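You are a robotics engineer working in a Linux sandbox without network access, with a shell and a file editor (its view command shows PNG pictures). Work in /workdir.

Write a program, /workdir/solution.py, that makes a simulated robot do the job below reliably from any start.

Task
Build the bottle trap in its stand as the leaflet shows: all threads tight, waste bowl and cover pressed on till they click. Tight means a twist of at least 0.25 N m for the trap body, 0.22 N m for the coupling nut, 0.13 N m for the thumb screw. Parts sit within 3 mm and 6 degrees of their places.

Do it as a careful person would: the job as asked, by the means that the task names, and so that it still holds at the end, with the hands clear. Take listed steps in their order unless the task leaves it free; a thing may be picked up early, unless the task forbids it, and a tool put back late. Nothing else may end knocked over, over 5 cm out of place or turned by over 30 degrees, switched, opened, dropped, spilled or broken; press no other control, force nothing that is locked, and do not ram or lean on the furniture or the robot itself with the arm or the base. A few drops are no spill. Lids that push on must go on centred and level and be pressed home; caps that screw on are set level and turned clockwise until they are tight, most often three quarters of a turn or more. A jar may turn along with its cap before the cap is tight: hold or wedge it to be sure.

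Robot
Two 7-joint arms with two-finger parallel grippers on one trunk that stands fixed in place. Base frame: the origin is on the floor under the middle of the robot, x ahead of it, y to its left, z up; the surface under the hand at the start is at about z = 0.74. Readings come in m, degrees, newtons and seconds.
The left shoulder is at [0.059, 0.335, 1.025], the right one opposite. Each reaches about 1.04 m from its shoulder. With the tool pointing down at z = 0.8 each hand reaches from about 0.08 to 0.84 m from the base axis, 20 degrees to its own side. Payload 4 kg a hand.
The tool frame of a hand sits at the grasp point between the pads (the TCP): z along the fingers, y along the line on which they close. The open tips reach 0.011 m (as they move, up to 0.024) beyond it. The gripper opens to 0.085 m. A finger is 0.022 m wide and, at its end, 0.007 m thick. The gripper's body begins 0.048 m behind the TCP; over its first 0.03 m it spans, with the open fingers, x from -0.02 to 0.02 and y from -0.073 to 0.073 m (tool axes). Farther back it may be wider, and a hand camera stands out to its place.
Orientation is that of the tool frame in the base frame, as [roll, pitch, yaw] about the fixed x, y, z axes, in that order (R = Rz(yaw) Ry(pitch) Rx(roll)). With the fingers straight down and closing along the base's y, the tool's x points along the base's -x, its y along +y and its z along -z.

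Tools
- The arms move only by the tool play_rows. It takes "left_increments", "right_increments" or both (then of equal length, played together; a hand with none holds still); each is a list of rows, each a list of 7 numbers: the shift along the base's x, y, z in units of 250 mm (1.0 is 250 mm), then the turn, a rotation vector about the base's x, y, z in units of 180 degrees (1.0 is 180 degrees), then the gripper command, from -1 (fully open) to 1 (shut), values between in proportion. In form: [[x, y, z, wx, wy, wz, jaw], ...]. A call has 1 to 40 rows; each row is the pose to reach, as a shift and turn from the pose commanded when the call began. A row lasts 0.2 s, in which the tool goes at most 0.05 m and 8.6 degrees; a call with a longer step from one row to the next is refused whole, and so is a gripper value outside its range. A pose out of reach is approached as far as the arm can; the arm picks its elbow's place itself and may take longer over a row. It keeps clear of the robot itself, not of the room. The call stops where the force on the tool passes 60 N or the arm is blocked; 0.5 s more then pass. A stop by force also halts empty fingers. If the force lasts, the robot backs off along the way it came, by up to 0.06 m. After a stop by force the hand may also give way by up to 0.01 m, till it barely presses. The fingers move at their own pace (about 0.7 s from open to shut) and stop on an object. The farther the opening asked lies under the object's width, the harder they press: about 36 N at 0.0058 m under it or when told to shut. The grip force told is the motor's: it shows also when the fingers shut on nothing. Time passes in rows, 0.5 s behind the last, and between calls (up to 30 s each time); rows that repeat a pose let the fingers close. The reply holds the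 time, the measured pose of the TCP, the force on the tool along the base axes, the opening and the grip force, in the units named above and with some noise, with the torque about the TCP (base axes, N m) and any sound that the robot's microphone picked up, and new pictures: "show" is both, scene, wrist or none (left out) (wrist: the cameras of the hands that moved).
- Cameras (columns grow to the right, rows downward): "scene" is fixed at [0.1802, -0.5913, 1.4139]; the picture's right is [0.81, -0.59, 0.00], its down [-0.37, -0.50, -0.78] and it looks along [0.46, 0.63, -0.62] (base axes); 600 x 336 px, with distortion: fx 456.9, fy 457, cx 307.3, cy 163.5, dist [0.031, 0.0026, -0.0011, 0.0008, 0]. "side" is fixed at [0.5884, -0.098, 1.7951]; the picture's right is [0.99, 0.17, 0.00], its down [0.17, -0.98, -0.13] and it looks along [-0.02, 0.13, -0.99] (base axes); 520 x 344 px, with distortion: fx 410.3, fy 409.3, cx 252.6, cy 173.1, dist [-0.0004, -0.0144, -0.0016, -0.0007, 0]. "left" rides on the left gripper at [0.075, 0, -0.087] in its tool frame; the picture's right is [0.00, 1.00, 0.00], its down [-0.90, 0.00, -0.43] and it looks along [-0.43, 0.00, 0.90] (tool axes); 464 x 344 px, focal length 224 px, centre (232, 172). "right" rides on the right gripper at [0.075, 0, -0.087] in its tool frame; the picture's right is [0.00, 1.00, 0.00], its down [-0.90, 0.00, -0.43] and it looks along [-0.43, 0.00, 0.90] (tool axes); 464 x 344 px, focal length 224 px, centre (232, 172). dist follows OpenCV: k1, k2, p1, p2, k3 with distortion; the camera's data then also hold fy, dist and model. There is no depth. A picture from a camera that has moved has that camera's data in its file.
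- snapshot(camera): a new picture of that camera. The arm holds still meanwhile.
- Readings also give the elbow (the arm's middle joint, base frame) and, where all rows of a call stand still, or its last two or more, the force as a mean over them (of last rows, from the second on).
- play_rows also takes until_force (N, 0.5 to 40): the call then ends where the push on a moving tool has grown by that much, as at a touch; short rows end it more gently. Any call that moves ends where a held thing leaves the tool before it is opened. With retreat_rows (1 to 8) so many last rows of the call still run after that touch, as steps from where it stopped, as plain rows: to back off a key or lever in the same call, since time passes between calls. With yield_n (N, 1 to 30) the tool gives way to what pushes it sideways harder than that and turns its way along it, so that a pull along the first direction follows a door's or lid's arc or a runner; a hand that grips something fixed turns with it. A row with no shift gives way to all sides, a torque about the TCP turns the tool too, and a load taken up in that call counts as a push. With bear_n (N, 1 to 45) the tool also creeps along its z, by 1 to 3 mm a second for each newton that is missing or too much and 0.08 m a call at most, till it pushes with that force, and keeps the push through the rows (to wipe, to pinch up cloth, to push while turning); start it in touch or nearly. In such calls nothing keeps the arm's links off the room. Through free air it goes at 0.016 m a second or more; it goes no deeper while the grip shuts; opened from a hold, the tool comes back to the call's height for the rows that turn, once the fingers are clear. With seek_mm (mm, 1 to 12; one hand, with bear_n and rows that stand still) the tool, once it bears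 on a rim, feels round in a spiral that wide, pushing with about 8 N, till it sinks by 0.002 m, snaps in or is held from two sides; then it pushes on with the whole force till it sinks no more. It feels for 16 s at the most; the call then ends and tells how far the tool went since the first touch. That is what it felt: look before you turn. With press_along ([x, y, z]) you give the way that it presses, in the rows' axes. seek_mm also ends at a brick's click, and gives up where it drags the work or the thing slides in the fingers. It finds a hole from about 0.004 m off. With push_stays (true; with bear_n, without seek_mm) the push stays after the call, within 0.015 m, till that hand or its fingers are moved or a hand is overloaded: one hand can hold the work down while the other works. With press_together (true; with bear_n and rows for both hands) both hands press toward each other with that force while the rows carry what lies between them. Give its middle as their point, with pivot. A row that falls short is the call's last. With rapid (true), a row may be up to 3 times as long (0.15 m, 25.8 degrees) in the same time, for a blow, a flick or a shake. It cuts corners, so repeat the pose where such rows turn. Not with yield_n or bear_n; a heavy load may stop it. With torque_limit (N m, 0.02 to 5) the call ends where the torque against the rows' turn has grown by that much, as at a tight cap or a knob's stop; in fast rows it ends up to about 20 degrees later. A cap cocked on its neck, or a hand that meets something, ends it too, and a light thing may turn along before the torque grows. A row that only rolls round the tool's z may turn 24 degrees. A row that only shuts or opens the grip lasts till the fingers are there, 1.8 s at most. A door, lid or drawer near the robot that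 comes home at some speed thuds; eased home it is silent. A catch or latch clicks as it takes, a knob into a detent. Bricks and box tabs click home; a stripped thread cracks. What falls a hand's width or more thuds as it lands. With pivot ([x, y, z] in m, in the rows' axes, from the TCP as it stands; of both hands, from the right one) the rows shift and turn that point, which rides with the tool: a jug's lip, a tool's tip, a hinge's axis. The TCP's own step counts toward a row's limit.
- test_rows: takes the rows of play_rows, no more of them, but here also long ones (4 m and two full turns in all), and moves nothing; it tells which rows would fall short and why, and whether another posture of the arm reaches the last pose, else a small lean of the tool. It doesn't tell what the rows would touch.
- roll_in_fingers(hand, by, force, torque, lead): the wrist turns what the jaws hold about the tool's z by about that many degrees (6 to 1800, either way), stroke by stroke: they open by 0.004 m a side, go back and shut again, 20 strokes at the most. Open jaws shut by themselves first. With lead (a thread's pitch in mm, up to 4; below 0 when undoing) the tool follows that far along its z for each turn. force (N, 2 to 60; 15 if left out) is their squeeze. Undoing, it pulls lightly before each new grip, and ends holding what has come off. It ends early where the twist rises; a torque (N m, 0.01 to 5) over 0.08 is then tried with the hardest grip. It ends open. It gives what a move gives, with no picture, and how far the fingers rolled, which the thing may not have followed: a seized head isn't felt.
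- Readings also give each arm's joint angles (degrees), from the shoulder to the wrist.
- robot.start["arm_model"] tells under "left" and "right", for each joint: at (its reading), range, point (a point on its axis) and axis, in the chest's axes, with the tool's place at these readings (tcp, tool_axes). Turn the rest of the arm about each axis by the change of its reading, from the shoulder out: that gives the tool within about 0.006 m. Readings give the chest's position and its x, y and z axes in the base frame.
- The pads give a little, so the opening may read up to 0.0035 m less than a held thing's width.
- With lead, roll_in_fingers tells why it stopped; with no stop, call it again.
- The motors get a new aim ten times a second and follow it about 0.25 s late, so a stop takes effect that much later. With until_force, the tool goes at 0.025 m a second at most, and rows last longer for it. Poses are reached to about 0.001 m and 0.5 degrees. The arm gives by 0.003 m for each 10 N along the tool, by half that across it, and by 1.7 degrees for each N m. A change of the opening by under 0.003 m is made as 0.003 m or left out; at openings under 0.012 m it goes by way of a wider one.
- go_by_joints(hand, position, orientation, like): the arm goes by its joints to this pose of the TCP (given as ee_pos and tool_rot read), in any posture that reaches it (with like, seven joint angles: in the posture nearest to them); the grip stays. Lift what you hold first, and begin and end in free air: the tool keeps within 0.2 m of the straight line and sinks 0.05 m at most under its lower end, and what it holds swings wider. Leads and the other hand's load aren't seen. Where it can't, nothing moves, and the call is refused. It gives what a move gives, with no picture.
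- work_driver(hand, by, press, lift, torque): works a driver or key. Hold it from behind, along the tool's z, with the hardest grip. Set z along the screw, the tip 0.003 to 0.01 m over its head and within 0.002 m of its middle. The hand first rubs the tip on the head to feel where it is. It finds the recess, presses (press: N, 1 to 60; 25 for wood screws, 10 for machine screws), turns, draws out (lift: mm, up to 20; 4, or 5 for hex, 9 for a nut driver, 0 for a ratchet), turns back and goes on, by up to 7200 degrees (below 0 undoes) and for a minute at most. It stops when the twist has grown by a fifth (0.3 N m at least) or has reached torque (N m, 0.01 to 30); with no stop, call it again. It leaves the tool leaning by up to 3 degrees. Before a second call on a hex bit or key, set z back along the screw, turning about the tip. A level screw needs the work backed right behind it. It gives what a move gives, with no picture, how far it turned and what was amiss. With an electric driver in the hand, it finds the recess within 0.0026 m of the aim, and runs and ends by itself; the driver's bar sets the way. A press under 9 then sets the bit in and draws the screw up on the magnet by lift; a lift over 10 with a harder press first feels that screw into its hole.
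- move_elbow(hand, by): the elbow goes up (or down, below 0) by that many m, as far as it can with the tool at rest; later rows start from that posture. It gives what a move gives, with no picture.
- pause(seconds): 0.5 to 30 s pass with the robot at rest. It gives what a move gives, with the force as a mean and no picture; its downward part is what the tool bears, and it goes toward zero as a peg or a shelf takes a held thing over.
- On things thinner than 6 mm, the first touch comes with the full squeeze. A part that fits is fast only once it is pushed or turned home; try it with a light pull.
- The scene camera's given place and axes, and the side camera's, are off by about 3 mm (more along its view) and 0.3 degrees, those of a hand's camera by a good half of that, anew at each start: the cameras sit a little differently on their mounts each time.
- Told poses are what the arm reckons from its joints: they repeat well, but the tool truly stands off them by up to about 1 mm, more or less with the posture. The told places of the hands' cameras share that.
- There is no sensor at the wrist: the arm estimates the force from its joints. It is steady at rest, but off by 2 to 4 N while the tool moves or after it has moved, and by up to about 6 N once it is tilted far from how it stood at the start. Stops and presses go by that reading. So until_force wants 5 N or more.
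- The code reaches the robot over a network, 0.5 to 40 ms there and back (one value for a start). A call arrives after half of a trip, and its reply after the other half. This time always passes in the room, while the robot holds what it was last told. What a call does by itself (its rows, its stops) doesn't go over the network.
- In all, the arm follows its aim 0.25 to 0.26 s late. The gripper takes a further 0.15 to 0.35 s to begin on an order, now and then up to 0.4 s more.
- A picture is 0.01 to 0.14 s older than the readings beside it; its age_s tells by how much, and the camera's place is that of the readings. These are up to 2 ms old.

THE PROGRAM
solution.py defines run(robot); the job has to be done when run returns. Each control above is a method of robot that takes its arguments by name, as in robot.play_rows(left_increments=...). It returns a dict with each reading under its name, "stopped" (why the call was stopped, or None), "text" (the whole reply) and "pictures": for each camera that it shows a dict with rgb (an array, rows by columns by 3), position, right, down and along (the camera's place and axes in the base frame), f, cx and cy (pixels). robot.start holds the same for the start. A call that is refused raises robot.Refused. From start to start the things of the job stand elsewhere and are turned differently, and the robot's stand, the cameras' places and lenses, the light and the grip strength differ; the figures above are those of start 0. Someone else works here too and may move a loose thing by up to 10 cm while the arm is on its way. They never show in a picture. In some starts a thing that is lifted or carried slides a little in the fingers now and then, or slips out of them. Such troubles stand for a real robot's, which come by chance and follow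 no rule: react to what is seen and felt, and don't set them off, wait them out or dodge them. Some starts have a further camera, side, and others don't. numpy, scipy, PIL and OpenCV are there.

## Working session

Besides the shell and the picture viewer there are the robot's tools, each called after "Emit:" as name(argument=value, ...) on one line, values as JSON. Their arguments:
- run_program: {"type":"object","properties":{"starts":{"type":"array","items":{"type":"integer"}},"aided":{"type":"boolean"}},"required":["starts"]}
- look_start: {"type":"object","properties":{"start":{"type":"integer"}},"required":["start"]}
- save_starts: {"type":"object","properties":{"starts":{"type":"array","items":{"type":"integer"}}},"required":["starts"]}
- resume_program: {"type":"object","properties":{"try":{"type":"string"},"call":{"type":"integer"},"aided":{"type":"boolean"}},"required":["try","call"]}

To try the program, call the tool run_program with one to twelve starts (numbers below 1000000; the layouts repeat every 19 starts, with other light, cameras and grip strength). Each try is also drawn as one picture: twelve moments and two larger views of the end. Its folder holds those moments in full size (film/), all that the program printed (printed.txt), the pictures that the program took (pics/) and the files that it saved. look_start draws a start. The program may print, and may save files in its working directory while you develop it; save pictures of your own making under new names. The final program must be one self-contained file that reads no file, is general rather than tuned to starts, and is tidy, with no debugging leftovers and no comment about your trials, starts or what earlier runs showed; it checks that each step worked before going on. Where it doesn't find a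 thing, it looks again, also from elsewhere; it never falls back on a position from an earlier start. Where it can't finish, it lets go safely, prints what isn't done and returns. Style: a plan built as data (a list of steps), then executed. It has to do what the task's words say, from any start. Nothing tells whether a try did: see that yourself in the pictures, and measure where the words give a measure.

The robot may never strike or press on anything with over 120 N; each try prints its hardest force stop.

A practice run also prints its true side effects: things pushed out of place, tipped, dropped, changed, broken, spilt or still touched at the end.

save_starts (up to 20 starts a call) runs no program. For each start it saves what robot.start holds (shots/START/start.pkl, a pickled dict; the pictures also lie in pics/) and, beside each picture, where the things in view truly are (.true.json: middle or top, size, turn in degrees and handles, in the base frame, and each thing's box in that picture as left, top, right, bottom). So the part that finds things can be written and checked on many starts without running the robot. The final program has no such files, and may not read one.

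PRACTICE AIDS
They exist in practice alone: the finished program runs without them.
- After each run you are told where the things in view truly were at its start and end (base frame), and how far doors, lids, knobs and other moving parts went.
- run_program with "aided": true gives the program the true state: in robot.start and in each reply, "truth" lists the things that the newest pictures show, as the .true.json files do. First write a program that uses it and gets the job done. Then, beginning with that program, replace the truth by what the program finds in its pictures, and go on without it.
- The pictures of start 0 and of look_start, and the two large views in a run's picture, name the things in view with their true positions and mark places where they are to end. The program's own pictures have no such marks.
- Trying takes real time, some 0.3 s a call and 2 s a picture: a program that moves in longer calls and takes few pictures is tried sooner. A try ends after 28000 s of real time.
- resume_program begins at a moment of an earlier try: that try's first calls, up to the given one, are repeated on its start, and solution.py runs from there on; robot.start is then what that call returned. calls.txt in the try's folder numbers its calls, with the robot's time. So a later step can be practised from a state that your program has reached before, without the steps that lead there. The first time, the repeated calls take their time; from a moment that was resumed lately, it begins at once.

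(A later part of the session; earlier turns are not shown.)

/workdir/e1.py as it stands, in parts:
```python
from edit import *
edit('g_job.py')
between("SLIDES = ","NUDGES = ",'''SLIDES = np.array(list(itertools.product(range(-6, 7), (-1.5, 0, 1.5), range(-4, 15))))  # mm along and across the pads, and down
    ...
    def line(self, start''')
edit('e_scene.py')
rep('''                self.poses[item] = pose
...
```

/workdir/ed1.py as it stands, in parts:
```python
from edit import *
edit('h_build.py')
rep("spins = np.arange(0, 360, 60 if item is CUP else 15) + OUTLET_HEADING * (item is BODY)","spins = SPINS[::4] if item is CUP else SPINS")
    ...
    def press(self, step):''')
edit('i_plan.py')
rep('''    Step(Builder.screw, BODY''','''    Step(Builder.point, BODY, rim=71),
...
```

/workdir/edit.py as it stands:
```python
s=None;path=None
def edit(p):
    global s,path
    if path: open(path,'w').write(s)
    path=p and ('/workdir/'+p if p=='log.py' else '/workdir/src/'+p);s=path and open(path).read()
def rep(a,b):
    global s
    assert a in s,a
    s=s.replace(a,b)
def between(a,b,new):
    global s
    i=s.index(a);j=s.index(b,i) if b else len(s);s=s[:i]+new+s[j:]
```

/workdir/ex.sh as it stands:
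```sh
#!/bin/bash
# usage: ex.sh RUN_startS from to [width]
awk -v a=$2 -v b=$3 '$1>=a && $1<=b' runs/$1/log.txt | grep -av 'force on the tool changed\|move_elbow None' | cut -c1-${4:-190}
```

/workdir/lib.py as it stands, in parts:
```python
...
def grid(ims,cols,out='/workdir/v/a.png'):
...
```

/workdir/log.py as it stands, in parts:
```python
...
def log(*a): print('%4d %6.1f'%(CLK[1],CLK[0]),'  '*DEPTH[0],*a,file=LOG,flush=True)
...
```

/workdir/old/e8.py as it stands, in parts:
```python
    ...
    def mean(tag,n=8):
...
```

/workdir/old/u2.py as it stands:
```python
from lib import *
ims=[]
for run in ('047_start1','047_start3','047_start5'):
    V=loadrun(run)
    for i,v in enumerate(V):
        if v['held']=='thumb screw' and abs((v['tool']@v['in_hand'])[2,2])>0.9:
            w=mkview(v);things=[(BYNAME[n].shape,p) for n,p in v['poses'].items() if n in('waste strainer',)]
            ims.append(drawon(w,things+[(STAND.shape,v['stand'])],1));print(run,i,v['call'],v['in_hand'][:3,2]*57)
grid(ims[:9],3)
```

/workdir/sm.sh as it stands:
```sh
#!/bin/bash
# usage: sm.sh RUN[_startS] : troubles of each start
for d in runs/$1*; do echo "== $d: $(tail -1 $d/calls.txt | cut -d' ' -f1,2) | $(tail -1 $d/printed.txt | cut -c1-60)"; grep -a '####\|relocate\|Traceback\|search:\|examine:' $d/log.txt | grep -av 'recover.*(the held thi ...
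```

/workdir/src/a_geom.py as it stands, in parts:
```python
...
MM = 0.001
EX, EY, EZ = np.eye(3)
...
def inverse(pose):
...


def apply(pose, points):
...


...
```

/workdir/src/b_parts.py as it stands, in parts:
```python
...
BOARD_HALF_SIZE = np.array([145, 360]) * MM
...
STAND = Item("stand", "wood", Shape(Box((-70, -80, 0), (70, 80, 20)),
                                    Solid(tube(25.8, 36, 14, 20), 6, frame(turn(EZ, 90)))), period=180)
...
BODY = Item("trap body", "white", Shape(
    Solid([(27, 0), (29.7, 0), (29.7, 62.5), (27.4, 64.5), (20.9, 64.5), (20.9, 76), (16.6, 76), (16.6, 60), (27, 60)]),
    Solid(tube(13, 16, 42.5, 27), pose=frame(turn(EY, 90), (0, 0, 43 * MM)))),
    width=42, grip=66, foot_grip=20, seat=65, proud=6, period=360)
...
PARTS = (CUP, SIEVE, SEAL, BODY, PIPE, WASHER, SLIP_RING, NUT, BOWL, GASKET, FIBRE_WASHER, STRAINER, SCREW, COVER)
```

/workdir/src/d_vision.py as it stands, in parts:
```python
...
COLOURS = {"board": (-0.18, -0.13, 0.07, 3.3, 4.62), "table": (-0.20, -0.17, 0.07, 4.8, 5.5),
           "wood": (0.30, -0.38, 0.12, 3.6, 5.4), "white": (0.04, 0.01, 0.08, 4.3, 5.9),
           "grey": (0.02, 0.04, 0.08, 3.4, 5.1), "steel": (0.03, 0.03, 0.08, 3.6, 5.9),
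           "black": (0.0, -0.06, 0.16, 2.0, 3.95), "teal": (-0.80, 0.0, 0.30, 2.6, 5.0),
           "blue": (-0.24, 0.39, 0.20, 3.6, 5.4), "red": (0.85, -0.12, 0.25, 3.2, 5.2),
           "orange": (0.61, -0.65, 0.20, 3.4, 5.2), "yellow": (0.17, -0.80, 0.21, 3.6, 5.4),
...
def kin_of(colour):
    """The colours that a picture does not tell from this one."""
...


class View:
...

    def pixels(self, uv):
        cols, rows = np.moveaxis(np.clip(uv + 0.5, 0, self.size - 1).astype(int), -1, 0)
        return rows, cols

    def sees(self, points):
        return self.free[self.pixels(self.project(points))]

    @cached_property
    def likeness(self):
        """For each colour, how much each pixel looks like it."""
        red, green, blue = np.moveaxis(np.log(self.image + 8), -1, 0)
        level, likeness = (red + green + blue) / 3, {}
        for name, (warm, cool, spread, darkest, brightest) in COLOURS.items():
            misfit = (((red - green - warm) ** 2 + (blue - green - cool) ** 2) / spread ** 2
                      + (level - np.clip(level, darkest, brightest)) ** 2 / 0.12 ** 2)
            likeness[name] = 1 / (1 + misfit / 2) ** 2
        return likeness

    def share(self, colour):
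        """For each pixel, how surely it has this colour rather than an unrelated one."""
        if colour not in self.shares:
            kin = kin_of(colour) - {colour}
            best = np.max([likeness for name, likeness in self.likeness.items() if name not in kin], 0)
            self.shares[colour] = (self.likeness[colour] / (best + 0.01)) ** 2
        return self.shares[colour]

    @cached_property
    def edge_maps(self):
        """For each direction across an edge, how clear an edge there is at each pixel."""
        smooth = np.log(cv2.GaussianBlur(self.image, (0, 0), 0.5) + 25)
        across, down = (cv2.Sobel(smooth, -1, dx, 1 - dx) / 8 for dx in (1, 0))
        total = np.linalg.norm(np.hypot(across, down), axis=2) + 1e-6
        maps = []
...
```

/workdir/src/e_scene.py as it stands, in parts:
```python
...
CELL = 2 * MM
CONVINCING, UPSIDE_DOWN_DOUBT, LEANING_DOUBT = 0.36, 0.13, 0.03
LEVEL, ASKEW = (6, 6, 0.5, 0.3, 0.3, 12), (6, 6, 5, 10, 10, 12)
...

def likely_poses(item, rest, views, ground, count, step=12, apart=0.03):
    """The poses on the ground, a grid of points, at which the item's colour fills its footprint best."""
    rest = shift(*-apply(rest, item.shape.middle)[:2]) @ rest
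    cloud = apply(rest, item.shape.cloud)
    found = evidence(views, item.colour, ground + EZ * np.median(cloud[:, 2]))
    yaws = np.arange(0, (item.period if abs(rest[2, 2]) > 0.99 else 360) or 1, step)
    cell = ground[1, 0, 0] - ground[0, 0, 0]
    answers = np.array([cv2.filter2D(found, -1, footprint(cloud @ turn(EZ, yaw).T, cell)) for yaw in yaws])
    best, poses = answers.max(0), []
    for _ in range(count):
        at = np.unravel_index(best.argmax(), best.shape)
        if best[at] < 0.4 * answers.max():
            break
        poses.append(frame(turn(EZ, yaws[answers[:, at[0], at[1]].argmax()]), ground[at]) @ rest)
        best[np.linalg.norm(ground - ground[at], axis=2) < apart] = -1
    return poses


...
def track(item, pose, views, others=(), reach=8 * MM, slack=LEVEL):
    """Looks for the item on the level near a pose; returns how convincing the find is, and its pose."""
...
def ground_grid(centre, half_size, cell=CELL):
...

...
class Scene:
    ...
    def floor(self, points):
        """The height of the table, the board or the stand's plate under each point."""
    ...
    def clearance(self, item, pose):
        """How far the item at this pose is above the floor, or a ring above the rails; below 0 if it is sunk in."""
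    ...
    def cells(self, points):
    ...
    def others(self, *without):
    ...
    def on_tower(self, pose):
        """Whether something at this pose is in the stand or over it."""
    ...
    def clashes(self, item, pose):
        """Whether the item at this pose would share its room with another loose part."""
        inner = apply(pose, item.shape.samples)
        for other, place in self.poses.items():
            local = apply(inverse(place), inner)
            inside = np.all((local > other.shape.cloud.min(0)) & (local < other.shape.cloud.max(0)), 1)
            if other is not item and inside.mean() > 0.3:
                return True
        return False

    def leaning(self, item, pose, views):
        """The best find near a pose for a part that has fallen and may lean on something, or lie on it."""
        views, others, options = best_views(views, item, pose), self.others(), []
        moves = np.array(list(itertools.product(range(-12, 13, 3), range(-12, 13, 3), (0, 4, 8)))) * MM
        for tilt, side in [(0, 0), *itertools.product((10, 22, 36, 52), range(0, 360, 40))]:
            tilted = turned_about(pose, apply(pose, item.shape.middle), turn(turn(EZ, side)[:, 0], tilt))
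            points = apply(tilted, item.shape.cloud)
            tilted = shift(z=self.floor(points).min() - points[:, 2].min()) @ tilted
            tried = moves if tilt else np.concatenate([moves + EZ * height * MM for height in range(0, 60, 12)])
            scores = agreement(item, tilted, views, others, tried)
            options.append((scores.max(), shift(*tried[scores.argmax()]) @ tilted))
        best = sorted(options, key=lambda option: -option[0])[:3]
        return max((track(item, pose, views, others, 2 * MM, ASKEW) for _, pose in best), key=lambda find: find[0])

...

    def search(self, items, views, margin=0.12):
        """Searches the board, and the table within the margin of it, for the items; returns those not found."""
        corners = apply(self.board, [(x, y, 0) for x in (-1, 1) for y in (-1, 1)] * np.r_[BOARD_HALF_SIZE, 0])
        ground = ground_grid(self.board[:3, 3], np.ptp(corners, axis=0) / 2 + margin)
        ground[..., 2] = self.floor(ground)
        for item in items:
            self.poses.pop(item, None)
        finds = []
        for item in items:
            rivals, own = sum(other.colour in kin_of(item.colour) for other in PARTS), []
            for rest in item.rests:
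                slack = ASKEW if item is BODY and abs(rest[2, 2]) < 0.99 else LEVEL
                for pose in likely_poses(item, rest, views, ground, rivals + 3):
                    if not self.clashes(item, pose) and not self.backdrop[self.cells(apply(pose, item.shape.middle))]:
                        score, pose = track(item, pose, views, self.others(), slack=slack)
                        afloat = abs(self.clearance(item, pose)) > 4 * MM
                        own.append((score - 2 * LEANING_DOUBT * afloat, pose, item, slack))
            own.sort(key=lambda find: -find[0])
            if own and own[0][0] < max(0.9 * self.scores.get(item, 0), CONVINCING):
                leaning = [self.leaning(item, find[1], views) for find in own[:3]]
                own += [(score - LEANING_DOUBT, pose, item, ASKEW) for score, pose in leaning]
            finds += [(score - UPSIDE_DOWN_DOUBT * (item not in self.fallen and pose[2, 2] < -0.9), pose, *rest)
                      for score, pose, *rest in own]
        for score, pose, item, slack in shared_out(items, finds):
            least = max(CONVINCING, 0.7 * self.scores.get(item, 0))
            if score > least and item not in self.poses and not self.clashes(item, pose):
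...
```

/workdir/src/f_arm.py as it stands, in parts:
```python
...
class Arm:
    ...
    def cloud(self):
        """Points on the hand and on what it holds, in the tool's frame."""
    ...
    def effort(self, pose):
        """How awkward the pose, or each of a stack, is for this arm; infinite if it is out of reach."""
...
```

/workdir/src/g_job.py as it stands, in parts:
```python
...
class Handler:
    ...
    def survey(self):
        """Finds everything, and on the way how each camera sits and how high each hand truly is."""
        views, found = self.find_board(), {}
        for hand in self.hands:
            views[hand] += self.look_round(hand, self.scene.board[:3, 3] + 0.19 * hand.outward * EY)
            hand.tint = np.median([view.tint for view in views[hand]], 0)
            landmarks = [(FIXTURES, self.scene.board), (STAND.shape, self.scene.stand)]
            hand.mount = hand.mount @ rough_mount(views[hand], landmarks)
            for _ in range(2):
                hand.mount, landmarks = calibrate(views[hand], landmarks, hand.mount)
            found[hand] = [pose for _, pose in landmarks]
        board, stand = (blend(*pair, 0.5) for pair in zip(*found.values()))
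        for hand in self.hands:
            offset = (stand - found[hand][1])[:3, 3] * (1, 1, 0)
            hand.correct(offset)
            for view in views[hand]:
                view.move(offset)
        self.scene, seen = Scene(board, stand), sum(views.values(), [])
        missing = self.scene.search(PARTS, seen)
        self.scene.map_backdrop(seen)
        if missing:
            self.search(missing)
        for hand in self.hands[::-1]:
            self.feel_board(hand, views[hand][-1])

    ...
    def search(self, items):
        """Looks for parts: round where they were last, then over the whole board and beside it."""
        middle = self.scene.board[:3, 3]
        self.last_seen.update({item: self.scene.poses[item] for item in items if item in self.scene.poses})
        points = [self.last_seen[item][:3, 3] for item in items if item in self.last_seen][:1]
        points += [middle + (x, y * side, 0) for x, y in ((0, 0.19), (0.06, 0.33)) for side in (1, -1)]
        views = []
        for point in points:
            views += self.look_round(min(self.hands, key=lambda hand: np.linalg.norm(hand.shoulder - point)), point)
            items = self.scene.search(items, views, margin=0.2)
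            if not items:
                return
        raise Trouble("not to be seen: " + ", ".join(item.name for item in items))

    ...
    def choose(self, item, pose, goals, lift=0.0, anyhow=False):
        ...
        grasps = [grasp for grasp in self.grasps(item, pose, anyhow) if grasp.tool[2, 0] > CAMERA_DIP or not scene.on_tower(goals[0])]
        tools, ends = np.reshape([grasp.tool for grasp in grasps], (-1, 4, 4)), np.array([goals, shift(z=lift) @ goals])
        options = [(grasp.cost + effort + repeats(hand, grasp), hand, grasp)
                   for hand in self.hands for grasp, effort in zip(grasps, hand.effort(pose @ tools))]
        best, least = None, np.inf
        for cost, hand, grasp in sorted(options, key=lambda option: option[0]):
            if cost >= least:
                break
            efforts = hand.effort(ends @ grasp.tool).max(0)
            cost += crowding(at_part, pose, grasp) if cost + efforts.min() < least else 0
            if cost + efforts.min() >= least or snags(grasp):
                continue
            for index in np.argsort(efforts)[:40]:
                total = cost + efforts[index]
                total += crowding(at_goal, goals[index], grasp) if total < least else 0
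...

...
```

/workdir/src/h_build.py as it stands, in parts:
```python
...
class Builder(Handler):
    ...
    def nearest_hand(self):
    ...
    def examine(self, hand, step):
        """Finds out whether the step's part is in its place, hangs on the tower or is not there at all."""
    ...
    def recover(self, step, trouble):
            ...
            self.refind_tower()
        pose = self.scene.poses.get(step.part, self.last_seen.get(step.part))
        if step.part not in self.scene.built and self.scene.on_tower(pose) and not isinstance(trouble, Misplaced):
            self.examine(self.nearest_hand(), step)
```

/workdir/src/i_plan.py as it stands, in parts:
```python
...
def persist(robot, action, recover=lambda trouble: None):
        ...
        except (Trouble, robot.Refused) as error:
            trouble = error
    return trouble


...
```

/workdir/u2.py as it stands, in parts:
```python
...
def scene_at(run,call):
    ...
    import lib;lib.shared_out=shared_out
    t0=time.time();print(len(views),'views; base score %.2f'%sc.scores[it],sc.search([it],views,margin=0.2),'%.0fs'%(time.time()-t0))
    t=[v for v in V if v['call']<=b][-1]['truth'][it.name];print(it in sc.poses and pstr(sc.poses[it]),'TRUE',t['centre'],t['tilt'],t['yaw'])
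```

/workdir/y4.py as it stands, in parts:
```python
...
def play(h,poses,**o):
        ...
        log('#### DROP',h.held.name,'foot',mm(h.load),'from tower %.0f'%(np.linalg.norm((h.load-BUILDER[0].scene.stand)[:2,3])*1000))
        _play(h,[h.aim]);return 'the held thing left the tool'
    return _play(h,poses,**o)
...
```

```bash
cd /workdir; for s in 31 32 33 35 36 37; do N=100 W=140 ./sm.sh 061_start$s | grep -v 'examine: True\|not to be seen\|has left the f' | head -22; done
```

```text
== runs/061_start31: 1194 1748.7 | Stopped: the fingers missed the waste bowl. Not done: place 
61 the fingers met something beside the trap cup
84 search: [trap cup, [441.8 -37.6 756.3] yaw 23.6 tilt 0.2, TRUE [443. -39.] yaw -7.0 tilt 0 z [0.756, 0.814]]
84 moved: trap cup
151 #### DROP hair sieve foot [542. 142.3 903.7] from tower 147
174 search: [hair sieve, [545.7 180.9 756.4] yaw -1.0 tilt 0.4, TRUE [547. 179.] yaw 137.0 tilt 0 z [0.756, 0.805]]
236 #### DROP cup seal foot [617.4 108. 904.7] from tower 110
260 search: [cup seal, [627.6 132. 763.2] yaw -0.0 tilt 0.0, TRUE [629. 131.] yaw -87.0 tilt 0 z [0.763, 0.768]]
305 examine: False 0.51/0.56 [585.2 2.8 828.7] yaw -45.2 tilt 13.8 TRUE [587. 2.] yaw -133.0 tilt 14 z [0.819, 0.841]
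305 Misplacedthe cup seal does not sit right
366 #### DROP trap body foot [611.5 114.3 903.9] from tower 115
391 search: [trap body, [590.3 130.9 760.1] yaw -13.3 tilt 7.6, TRUE [587. 129.] yaw -13.0 tilt 8 z [0.755, 0.845]]
648 #### DROP slip ring foot [488.6 203.6 971.5] from tower 223
671 search: [slip ring, [474.2 249.5 761.1] yaw 0.4 tilt 9.0, TRUE [477. 248.] yaw -94.0 tilt 13 z [0.756, 0.77]]
894 #### DROP waste bowl foot [585.5 1.1 969.3] from tower 0
916 examine: False 0.09/0.73 ABSENT TRUE [188. -11.] yaw 69.0 tilt 180 z [0.046, 0.094]
916 Misplacedthe waste bowl does not sit right
933 search: [waste bowl, [ 466.3 -130.1 756.2] yaw -0.0 tilt 0.0, TRUE [188. -11.] yaw 69.0 tilt 180 z [0.046, 0.094]]
953 the fingers missed the waste bowl
1001 search: [waste bowl, [ 469.5 -139. 763.2] yaw -0.6 tilt 20.6, TRUE [188. -11.] yaw 69.0 tilt 180 z [0.046, 0.094]]
1026 the fingers missed the waste bowl
1044 search: [waste bowl, [ 447.3 -128.1 767.2] yaw 5.6 tilt 33.5, TRUE [188. -11.] yaw 69.0 tilt 180 z [0.046, 0.094]]
94 #### DROP hair sieve foot [ 478.1 -104.6 904.1] from tower 151
118 search: [hair sieve, [ 481.8 -103.7 756.4] yaw -1.1 tilt 0.4, TRUE [ 482. -102.] yaw 96.0 tilt 0 z [0.756, 0.805]]
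213 examine: False 0.63/0.51 [587.2 0.5 826.4] yaw 0.5 tilt 18.0 TRUE [586. 1.] yaw -90.0 tilt 17 z [0.816, 0.839]
213 Misplacedthe cup seal does not sit right
245 relocate trap body, {upright: True}
245 relocate trap body, {}
290 search: [trap body, [493.1 143.9 787.6] yaw -72.5 tilt 90.9, TRUE [462. 114.] yaw -73.0 tilt 90 z [0.741, 0.821]]
290 relocate trap body, {upright: True}
341 search: [trap body, [447.2 132.9 756.3] yaw 30.7 tilt 0.0, TRUE [448. 134.] yaw 31.0 tilt 0 z [0.756, 0.832]]
500 #### DROP dip pipe foot [537.3 27.2 914.6] from tower 55
191 examine: False 0.67/0.57 [587. 0.5 826.9] yaw -0.7 tilt 13.8 TRUE [586. 0.] yaw -91.0 tilt 15 z [0.815, 0.841]
191 Misplacedthe cup seal does not sit right
224 relocate trap body, {upright: True}
224 relocate trap body, {}
253 #### DROP trap body foot [507. 182.6 844.8] from tower 199
255 it fell short
260 it fell short
264 relocate trap body, {upright: True}
284 search: [trap body, [486.3 205.1 787.7] yaw 4.8 tilt 90.8, TRUE [508. 168.] yaw 4.0 tilt 90 z [0.741, 0.821]]
284 moved: trap body
288 relocate trap body, {upright: True}
335 search: [trap body, [473.7 150.6 756.3] yaw -29.6 tilt 0.1, TRUE [474. 151.] yaw -30.0 tilt 0 z [0.756, 0.832]]
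524 #### DROP pipe washer foot [458.6 222.9 792.9] from tower 257
549 search: [pipe washer, [457.9 225.4 763.3] yaw -0.0 tilt 0.0, TRUE [457. 225.] yaw -95.0 tilt 0 z [0.763, 0.77]]
680 #### DROP coupling nut foot [587.1 0.4 969.2] from tower 1
146 #### DROP cup seal foot [575.6 93.7 903.5] from tower 44
== runs/061_start36: 895 1422.5 | 
70 #### DROP trap cup foot [460.9 80.8 903.9] from tower 180
95 search: [trap cup, [458.9 86.5 756.2] yaw 63.2 tilt 0.1, TRUE [460. 87.] yaw -88.0 tilt 0 z [0.756, 0.814]]
200 #### DROP cup seal foot [639.9 81.2 793.5] from tower 142
227 search: [cup seal, [637.7 82.7 763.2] yaw 0.0 tilt 0.0, TRUE [638. 83.] yaw -93.0 tilt 0 z [0.763, 0.768]]
272 relocate trap body, {upright: True}
291 #### DROP trap body foot [709.4 238.1 975.1] from tower 314
317 search: [trap body, [574.5 149.5 786.3] yaw -101.9 tilt 90.4, TRUE [608. 121.] yaw -101.0 tilt 90 z [0.746, 0.819]]
317 relocate trap body, {upright: True}
364 search: [trap body, [593.4 257.9 756.3] yaw 178.3 tilt 0.1, TRUE [594. 257.] yaw 178.0 tilt 0 z [0.756, 0.832]]
527 #### DROP dip pipe foot [585.8 -49.8 898.5] from tower 1
588 search: [dip pipe, [839.8 79.4 752.3] yaw -0.4 tilt 13.1, TRUE [586. -49.] yaw -102.0 tilt 0 z [0.825, 0.952]]
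588 relocate dip pipe, {}
123 #### DROP hair sieve foot [536.8 75.4 904.1] from tower 134
146 search: [hair sieve, [534.5 109.4 756.4] yaw 1.5 tilt 0.4, TRUE [535. 110.] yaw 73.0 tilt 0 z [0.756, 0.805]]
216 #### DROP cup seal foot [585.9 -50.4 851.7] from tower 0
238 examine: False 0.47/0.51 [584.5 -50.4 829.3] yaw 1.5 tilt 20.6 TRUE [585. -49.] yaw -96.0 tilt 21 z [0.814, 0.847]
267 relocate trap body, {upright: True}
267 relocate trap body, {}
312 search: [trap body, [489.8 98.6 787.5] yaw -65.2 tilt 91.2, TRUE [462. 65.] yaw -66.0 tilt 90 z [0.741, 0.821]]
312 relocate trap body, {upright: True}
358 search: [trap body, [443.4 74.8 756.3] yaw -30.2 tilt 0.1, TRUE [444. 75.] yaw -30.0 tilt 0 z [0.756, 0.832]]
519 #### DROP dip pipe foot [585.4 -50. 914.7] from tower 1
548 examine: False 0.22/0.66 ABSENT TRUE [481. 8.] yaw -119.0 tilt 101 z [0.751, 0.817]
548 Misplacedthe dip pipe does not sit right
566 search: [dip pipe, [535. -22.2 797.1] yaw 62.0 tilt 101.5, TRUE [481. 8.] yaw -119.0 tilt 101 z [0.751, 0.817]]
566 relocate dip pipe, {upright: True}
606 search: [dip pipe, [ 525.3 -234.1 877.8] yaw 2.9 tilt 146.6, TRUE [388. -32.] yaw 74.0 tilt 87 z [-0.006, 0.044]]
606 relocate dip pipe, {upright: True}
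```

```bash
cd /workdir; ./ex.sh 061_start31 888 916 200; echo; ./ex.sh 061_start33 674 720 200; echo; ./ex.sh 061_start36 522 600 200; tail -3 runs/061_start36/printed.txt; tail -2 runs/061_start36/log.txt | cut -c1-200; echo;  ./ex.sh 061_start37 566 600 200
```

```text
 889 1190.7      grip: r [ 554.4 -308.7  819.2] F[ 0.3  0.9 -1.1] T[-0.22 -0.05  0.03] w 48.4 g 41
 893 1196.2    check_held: in hand [-0.1  0.2 62.7] axis [ -0.04  -0.25 -57.3 ] | [537.6 -25.8 969.8] yaw 30.0 tilt 0.3 TRUE [539. -26.] yaw -24.0 tilt 0 z [0.969, 1.017]
 893 1196.2    find_tower: shown 0.65 stand 0.81 yaw 0.1/-90.0 | dip pipe 0.30 [585.6   0.7 825.1] yaw -29.4 tilt 0.0 TRUE [587.   0.] yaw 65.0 tilt 0 z [0.825, 0.952]
 894 1198.4    ! play_rows None heard: thud
 894 1198.4    #### DROP waste bowl foot [585.5   1.1 969.3] from tower 0
 895 1199.9    ! play_rows None heard: thud
 899 1205.0    feel: False r [585.8   0.8 994. ] F[-0.7  0.1  0.3] T[-0.08 -0.14  0.14] w 0.0 g 22 goal [585.7   0.7 993.7] foot 931.3
 899 1205.0    let_go  part [585.7   0.7 931.3] yaw 30.0 tilt 0.2
 903 1208.2    inspect: False 0.00 [586.3   0.8 935.2] yaw 30.0 tilt 1.3 vs [585.6   0.7 934.9] TRUE [188. -11.] yaw 69.0 tilt 180 z [0.046, 0.094]
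 916 1225.5      find_tower: shown 0.63 stand 0.81 yaw 0.1/-90.0 | dip pipe 0.68 [585.8   1.3 825.2] yaw -29.4 tilt 0.0 TRUE [587.   0.] yaw 65.0 tilt 0 z [0.825, 0.952]
 916 1225.5    examine: False 0.09/0.73 ABSENT TRUE [188. -11.] yaw 69.0 tilt 180 z [0.046, 0.094]
 916 1225.5  recover #### Misplaced('the waste bowl does not sit right')

 675  952.1      grip: l [558.4 347.1 790.4] F[ 0.5 -0.2  0.6] T[-0.07  0.04  0.21] w 50.9 g 26
 679  958.0    check_held: in hand [ 0.2  1.5 35.1] axis [ -0.15  -0.3  -57.3 ] | [539.5  26.3 968.7] yaw -29.7 tilt 0.1 TRUE [540.  27.] yaw 61.0 tilt 1 z [0.969, 0.999]
 679  958.0    find_tower: shown 0.53 stand 0.78 yaw 0.0/-90.0 | dip pipe 0.48 [587.6  -0.2 825.2] yaw -15.0 tilt 0.0 TRUE [587.   0.] yaw 156.0 tilt 0 z [0.825, 0.952]
 680  960.0    ! play_rows None heard: thud, thud
 680  960.0    #### DROP coupling nut foot [587.1   0.4 969.2] from tower 1
 685  966.5    feel: True l [589.3   0.3 976.2] F[-1.   0.4  2. ] T[-0.24 -0.06  0.2 ] w 0.0 g 16 goal [588.1   1.  923.8] foot 941.1
 691  971.0  recover #### Trouble('the coupling nut has left the fingers')
 693  973.1    let_go  part [538.2  27.7 968.8] yaw -30.2 tilt 0.1
 696  978.8  place ==== coupling nut
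 696  978.8    search ['coupling nut']

 524  754.5    check_held: in hand [ -0.6   1.  121.4] axis [  0.03  -0.12 -57.3 ] | [537.1 -22.7 915.2] yaw -14.9 tilt 0.0 TRUE [538. -23.] yaw -105.0 tilt 0 z [0.915, 1.042]
 524  754.5    find_tower: shown 0.61 stand 0.79 yaw -0.0/-90.0 | trap body 0.72 [585.3 -49.  820.8] yaw -90.4 tilt 0.0 TRUE [587. -49.] yaw -86.0 tilt 0 z [0.821, 0.897]
 527  758.8      #### DROP dip pipe foot [585.8 -49.8 898.5] from tower 1
 532  769.2    feel: True l [586.6 -49.  967.3] F[-0.5 -0.5 -0.2] T[ 0.18  0.1  -0.1 ] w 0.0 g 29 goal [586.1 -48.7 942.6] foot 845.9
 538  774.6  recover #### Trouble('the dip pipe has left the fingers')
 539  775.6    let_go  part [536.8 -20.6 914.4] yaw -15.3 tilt 0.2
 543  782.6  place ==== dip pipe
 543  782.6    search ['dip pipe']
 588  860.1    search: [('dip pipe', '[839.8  79.4 752.3] yaw -0.4 tilt 13.1', 'TRUE [586. -49.] yaw -102.0 tilt 0 z [0.825, 0.952]')]
 588  860.1    relocate ('dip pipe', {})
 588  860.1    search ['dip pipe']
 883 1406.6      ! move_elbow None
 893 1421.5      ! move_elbow None

 566  822.3    search: [('dip pipe', '[535.  -22.2 797.1] yaw 62.0 tilt 101.5', 'TRUE [481.   8.] yaw -119.0 tilt 101 z [0.751, 0.817]')]
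 566  822.3    relocate ('dip pipe', {'upright': True})
 566  822.3      pick dip pipe right pitch 75 w 32 cost 4.0 posture [  0.5   44.35 118.26] -> [ 0.37 74.46 -2.25]
 570  841.0        confirm: 0.77/0.66 [534.5 -21.9 797.2] yaw 62.0 tilt 101.6 TRUE [481.   8.] yaw -119.0 tilt 101 z [0.751, 0.817]
 573  843.3        confirm: 0.79/0.66 [534.5 -21.8 797.3] yaw 62.2 tilt 101.6 TRUE [481.   8.] yaw -119.0 tilt 101 z [0.751, 0.817]
 584  854.8        grip: r [432.6  32.1 789.3] F[-1.7 -1.2  0.2] T[ 0.45 -0.03  0.29] w 31.6 g 30
 586  857.5      ! play_rows stopped in row 5 (right hand): the held thing left the tool; the commanded pose is now the measured one
 586  857.5      SHORT r [432.6  30.5 954.1] F[-0.1 -0.2  1.5] T[0.25 0.37 0.14] w 0.0 g 23 near 3 49 [433.   31.2 952.4] gap [1.81 2.56] posture [ 0.53 61.86 97.09] last [ 447.5   10.7 1031.3] [  0.3
 586  857.5  recover #### Trouble('the dip pipe has left the fingers')
 587  858.5    ! pause None heard: thud, thud
 588  859.6    let_go  part [541.7  -4.3 966.9] yaw 71.7 tilt 104.1
 593  868.7  place ==== dip pipe
 593  868.7    search ['dip pipe']
```

```bash
cd /workdir; ls -la runs/061_start36 | head -20; tail -3 runs/061_start36/calls.txt | cut -c1-200; dmesg 2>/dev/null | tail -3; free -m; N=100 W=140 ./sm.sh 061_start36 | tail -8;  ./ex.sh 061_start35 140 200 200; /usr/bin/time -v python u2.py 061_start35 147 175 seal 2>&1 | egrep -v '^\s+(Command|User|System|Percent|Elapsed|Average|Major|Minor|Vol|Invol|Swaps|File|Socket|Signals|Page|Exit)'
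```

```text
total 1456
drwxr-xr-x   4 agent agent    4096 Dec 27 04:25 .
drwxr-xr-x 131 agent agent    4096 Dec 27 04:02 ..
-rw-r--r--   1 agent agent   18989 Jan  1  1970 calls.txt
drwxr-xr-x   2 agent agent    4096 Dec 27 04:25 film
-rw-r--r--   1 agent agent 1304541 Jan  1  1970 film.png
-rw-r--r--   1 agent agent   16037 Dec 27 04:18 log.txt
drwxr-xr-x   2 agent agent   12288 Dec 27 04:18 pics
-rw-r--r--   1 agent agent       0 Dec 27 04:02 printed.txt
-rw-r--r--   1 agent agent  120049 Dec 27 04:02 solution.py
893 1421.5 s move_elbow
894 1422.5 s pause
895 1422.5 s snapshot
               total        used        free      shared  buff/cache   available
Mem:            3984         363        3605          13         247        3621
Swap:              0           0           0
364 search: [trap body, [593.4 257.9 756.3] yaw 178.3 tilt 0.1, TRUE [594. 257.] yaw 178.0 tilt 0 z [0.756, 0.832]]
527 #### DROP dip pipe foot [585.8 -49.8 898.5] from tower 1
538 the dip pipe has left the fingers
588 search: [dip pipe, [839.8 79.4 752.3] yaw -0.4 tilt 13.1, TRUE [586. -49.] yaw -102.0 tilt 0 z [0.825, 0.952]]
588 relocate dip pipe, {}
665 not to be seen: dip pipe
740 not to be seen: dip pipe
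818 not to be seen: dip pipe
 144  217.6      grip: l [627.  204.4 789. ] F[ 0.3 -0.3 -0.7] T[ 0.08 -0.03 -0.12] w 4.8 g 23
 146  221.2    #### DROP cup seal foot [575.6  93.7 903.5] from tower 44
 150  224.6  recover #### Trouble('the cup seal has left the fingers')
 152  226.7    let_go  part [533.3  36.1 861.9] yaw -14.9 tilt 0.3
 155  232.9  place ==== cup seal
 155  232.9    search ['cup seal']
bash: line 368: /usr/bin/time: No such file or directory
```

```bash
cd /workdir; cat > ed2.py <<'E'
from edit import *
edit('d_vision.py')
between('''    @cached_property
    def likeness(self):''','''    @cached_property
    def edge_maps''','''    def share(self, colour):
        """For each pixel, how surely it has this colour rather than an unrelated one."""
        if colour not in self.shares:
            red, green, blue = cv2.split(np.log(self.image + 8))
            level, likeness = (red + green + blue) / 3, {}
            for name, (warm, cool, spread, darkest, brightest) in COLOURS.items():
                if name == colour or name not in kin_of(colour):
                    misfit = (((red - green - warm) ** 2 + (blue - green - cool) ** 2) / spread ** 2
                              + (level - np.clip(level, darkest, brightest)) ** 2 / 0.12 ** 2)
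                    likeness[name] = 1 / (1 + misfit / 2) ** 2
            self.shares[colour] = (likeness[colour] / (np.max(list(likeness.values()), 0) + 0.01)) ** 2
        return self.shares[colour]

''')
edit('i_plan.py')
rep("trouble = error\n","trouble = error.with_traceback(None)\n")
edit(None)
E
python ed2.py; sed -i "s/_play(h,\[h.aim\]);return 'the held thing left the tool'/_play(h,[h.aim]);raise Trouble('the %s has left the fingers'%h.held.name)/" y4.py; python u2.py 061_start35 156 172 seal; python u1.py 061_start35 156,-172 xx 1.5 2
```

```text
   0.27 [213. 373. 751.] yaw 2 tilt 22
   0.26 [210. -52. 758.] yaw 4 tilt 35
   0.20 [208. 376. 740.] yaw 0 tilt 0
   0.18 [199. -65. 747.] yaw -0 tilt 0
   0.13 [197. 169. 740.] yaw -0 tilt 0
5 views; base score 0.60 [Item(name='cup seal', colour='black', shape=<lib.Shape object at 0x7f5662f7e450>, width=0.0, grip=1.5, foot_grip=0.0, seat=60.4, proud=0.0, period=0.0, soft=True)] 2s
False TRUE [0.586, 0.12, 0.778] 0 -99.0
5 [113, 125, 128, 131, 150, 158, 161, 164, 168, 171, 174, 178, 182, 186, 189, 193, 197, 203, 206, 209, 213]
```

View /workdir/v/a.png

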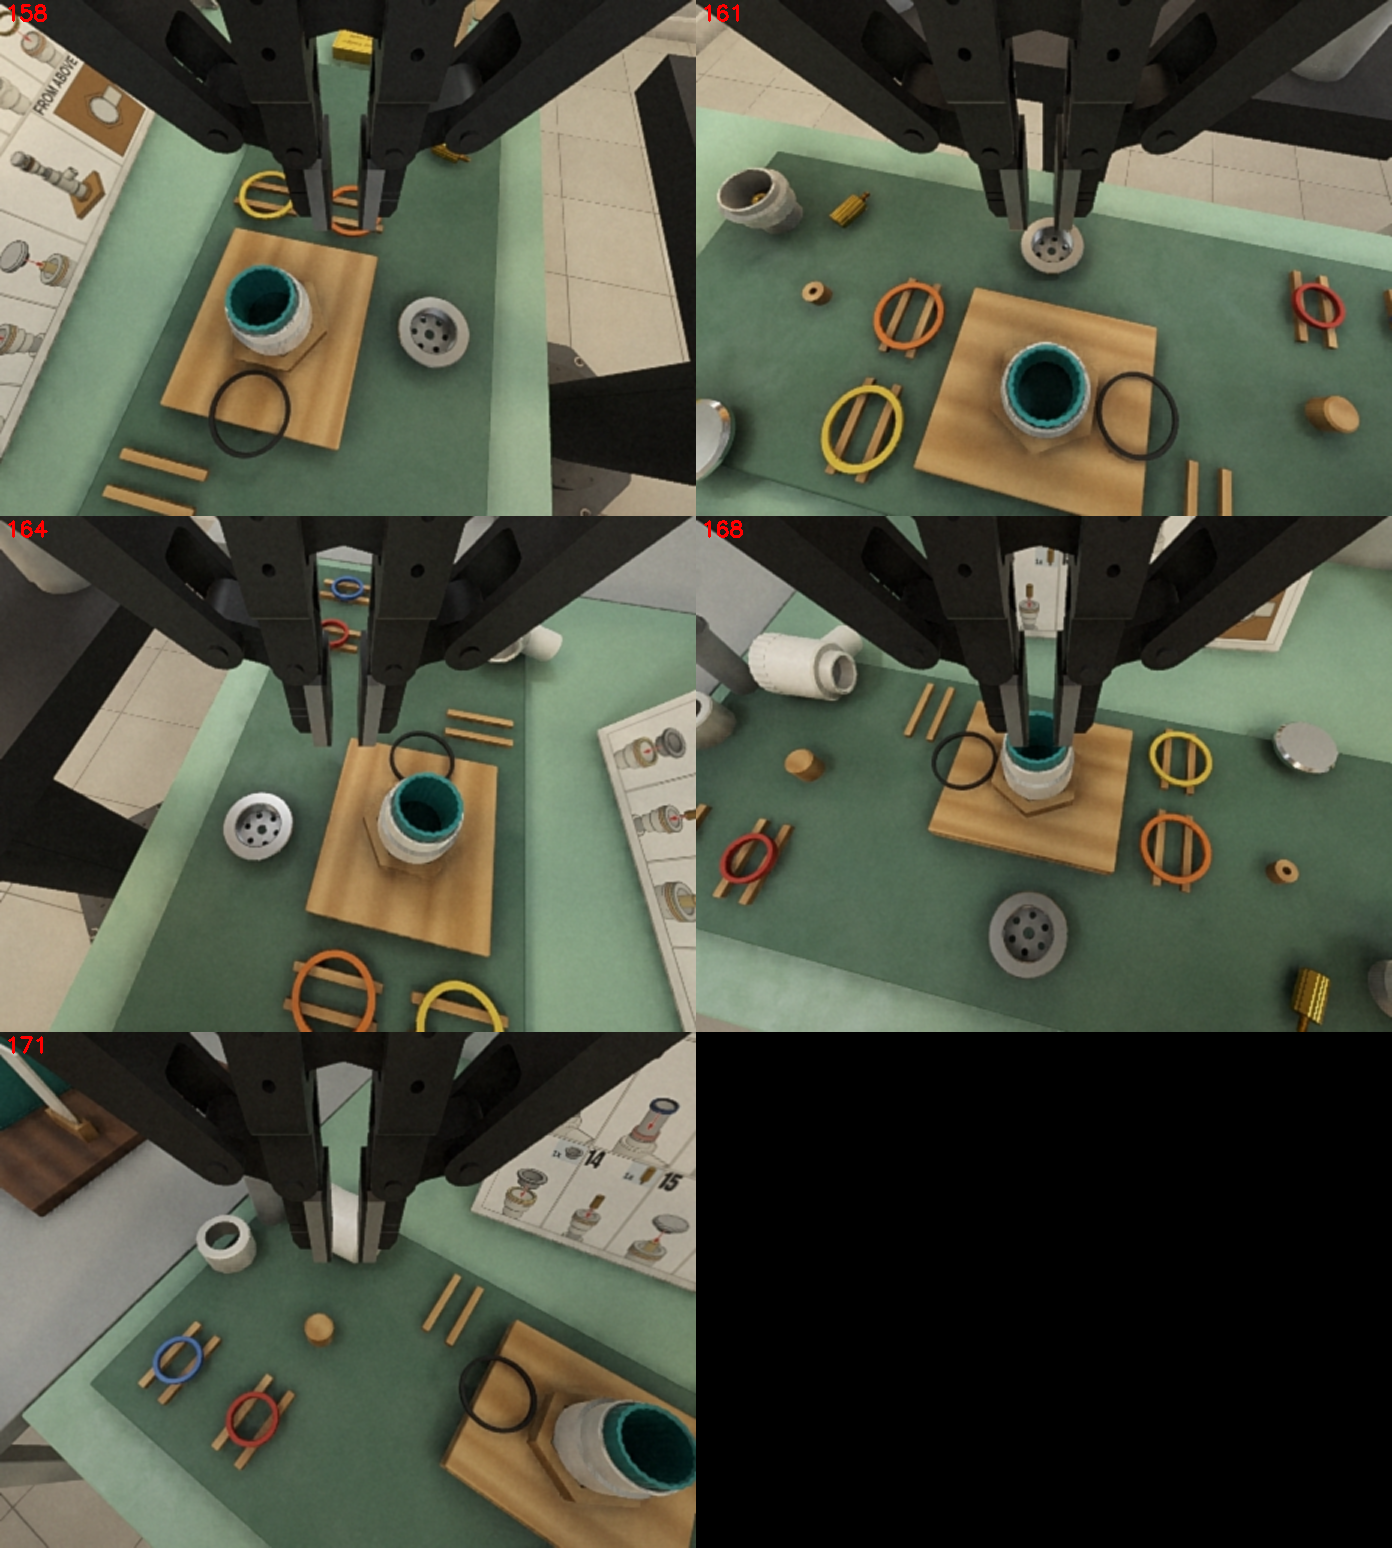

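```bash
cd /workdir; cat > ed2.py <<'E'
from edit import *
edit('e_scene.py')
rep('''def likely_poses(item, rest, views, ground, count, step=12, apart=0.03):
    """The poses on the ground, a grid of points, at which the item's colour fills its footprint best."""''',
'''def likely_poses(item, rest, views, ground, count, where=True, step=12, apart=0.03):
    """The poses on the ground, a grid of points, at which the item's colour fills its footprint best."""''')
rep('''    best, poses = answers.max(0), []
''','''    answers = np.where(where, answers, -1)
    best, poses = answers.max(0), []
''')
between('''    def search(self, items, views, margin''','''            own.sort(''','''    def districts(self, margin, afar):
        """Where a part can be: grids of points, which of the points count, and the doubt on a find there."""
        corners = apply(self.board, [(x, y, 0) for x in (-1, 1) for y in (-1, 1)] * np.r_[BOARD_HALF_SIZE, 0])
        ground = ground_grid(self.board[:3, 3], np.ptp(corners, axis=0) / 2 + (0.2 if afar else margin))
        ground[..., 2] = self.floor(ground)
        near = np.all(np.abs(apply(inverse(self.board), ground)[..., :2]) < BOARD_HALF_SIZE + margin, -1)
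        free = (self.backdrop[self.cells(ground)] == 0) & (ground[..., 0] > corners[:, 0].min() - TABLE_FRONT)
        plate = ground_grid(self.stand[:3, 3] + EZ * STAND.shape.solids[0].high[2], (0.15, 0.15))
        on_plate = self.floor(plate) > plate[..., 2] - MM
        return [(ground, near & free, 0.0)] + [(plate, on_plate, 0.0), (ground, ~near & free, OFF_BOARD_DOUBT)] * afar

    def search(self, items, views, margin=0.03, afar=True):
        """Searches the board with a margin round it, and if asked the whole table; returns the items not found."""
        for item in items:
            self.poses.pop(item, None)
        finds, districts = [], self.districts(margin, afar)
        for item in items:
            rivals, own = sum(other.colour in kin_of(item.colour) for other in PARTS), []
            for rest, (ground, where, doubt) in itertools.product(item.rests, districts):
                slack = ASKEW if item is BODY and abs(rest[2, 2]) < 0.99 else LEVEL
                for pose in likely_poses(item, rest, views, ground, 3 + rivals * (where is districts[0][1]), where):
                    if not self.clashes(item, pose):
                        score, pose = track(item, pose, views, self.others(), slack=slack)
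                        afloat = abs(self.clearance(item, pose)) > 4 * MM
                        own.append((score - doubt - 2 * LEANING_DOUBT * afloat, pose, item, slack))
''')
rep("CONVINCING, UPSIDE_DOWN_DOUBT, LEANING_DOUBT = 0.36, 0.13, 0.03","TABLE_FRONT = 0.06       # the table ends within this much of the board's front\nCONVINCING, UPSIDE_DOWN_DOUBT, OFF_BOARD_DOUBT, LEANING_DOUBT = 0.36, 0.13, 0.05, 0.03")
between('''        inner = apply(pose, item.shape.samples)''','''    def leaning(''','''        def share_inside(shape, pose, box, place):
            local = apply(inverse(place) @ pose, shape.samples)
            return np.all((local > box.cloud.min(0)) & (local < box.cloud.max(0)), 1).mean()

        return any(share_inside(item.shape, pose, *other) > 0.3 or share_inside(*other, item.shape, pose) > 0.55
                   for other in self.others(item))

''')
edit('g_job.py')
rep("missing = self.scene.search(PARTS, seen)","missing = self.scene.search(PARTS, seen, margin=0.12, afar=False)")
rep("items = self.scene.search(items, views, margin=0.2)","items = self.scene.search(items, views)")
rep('''            efforts = hand.effort(ends @ grasp.tool).max(0)
''','''            efforts = hand.effort(ends @ grasp.tool).max(0)
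            efforts += scene.on_tower(goals[0]) * np.maximum((ends[0] @ grasp.tool)[:, 0, 0], 0)
''')
edit('h_build.py')
between('''        pose = self.scene.poses.get(step.part, self.last_seen''','''            self.examine(self.nearest_hand(), step)''','''        pose = self.scene.poses.get(step.part)
        if step.part not in self.scene.built and (pose is None or self.scene.on_tower(pose)) and not isinstance(trouble, Misplaced):
''')
edit(None)
E
python ed2.py; sed -i 's/sc.search(\[it\],views,margin=0.2)/len(sc.search([it],views))/' u2.py; python u2.py 061_start35 156 170 seal; python u2.py 061_start31 917 933 bowl;  python u2.py 060_start17 460 475 body; python u2.py 061_start37 549 566 dip
```

```text
   0.53 [586. 120. 776.] yaw 0 tilt 0
   0.51 [586. 120. 776.] yaw 0 tilt 2
   0.50 [586. 120. 776.] yaw -0 tilt 1
   0.38 [585. 119. 782.] yaw -0 tilt 0
   0.02 [ 456. -295.  756.] yaw 0 tilt 0
4 views; base score 0.60 0 4s
[586. 120. 776.] yaw 0 tilt 0 TRUE [0.586, 0.12, 0.778] 0 -99.0
   0.29 [746. 112. 782.] yaw 4 tilt 120
   0.25 [742. 102. 780.] yaw -124 tilt 108
   0.24 [793. 237. 754.] yaw -0 tilt 10
   0.20 [743. 117. 761.] yaw -7 tilt 76
   0.16 [789. 246. 740.] yaw -0 tilt 0
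4 views; base score 0.73 1 5s
False TRUE [0.188, -0.011, 0.07] 180 69.0
   0.59 [849.  95. 779.] yaw -4 tilt 88
   0.48 [857.  57. 817.] yaw -117 tilt 141
   0.47 [847.  24. 812.] yaw 74 tilt 141
   0.35 [841.  97. 771.] yaw 102 tilt 88
   0.31 [821.  32. 816.] yaw 79 tilt 180
4 views; base score 0.74 0 14s
[849.  94. 778.] yaw -14 tilt 88 TRUE [0.709, 0.428, 0.765] 90 -29.0
   0.74 [535. -22. 798.] yaw 62 tilt 102
   0.50 [473.  11. 784.] yaw -112 tilt 79
   0.45 [531. -26. 772.] yaw 59 tilt 87
   0.45 [468.   9. 791.] yaw -112 tilt 87
   0.40 [784. 229. 760.] yaw 179 tilt 91
4 views; base score 0.66 0 8s
[535. -22. 797.] yaw 62 tilt 102 TRUE [0.481, 0.008, 0.784] 101 -119.0
```

```bash
cd /workdir; cat > u6.py <<'E'
from u2 import *
ims=[]
for run in ('060_start17','061_start31','058_start8','061_start35'):
    V,sc=scene_at(run,100);H=np.maximum(sc.backdrop,sc.floor(sc.grid))
    im=cv2.applyColorMap(np.uint8(np.clip((H-0.73)/0.3,0,1)**0.5*255),cv2.COLORMAP_VIRIDIS);c=sc.cells(np.array([0.849,0.095]));cv2.circle(im,(int(c[1]),int(c[0])),4,(0,0,255));ims.append(im[::-1,::-1].copy())
grid(ims,2)
E
python u6.py
```

```text
(no output)
```

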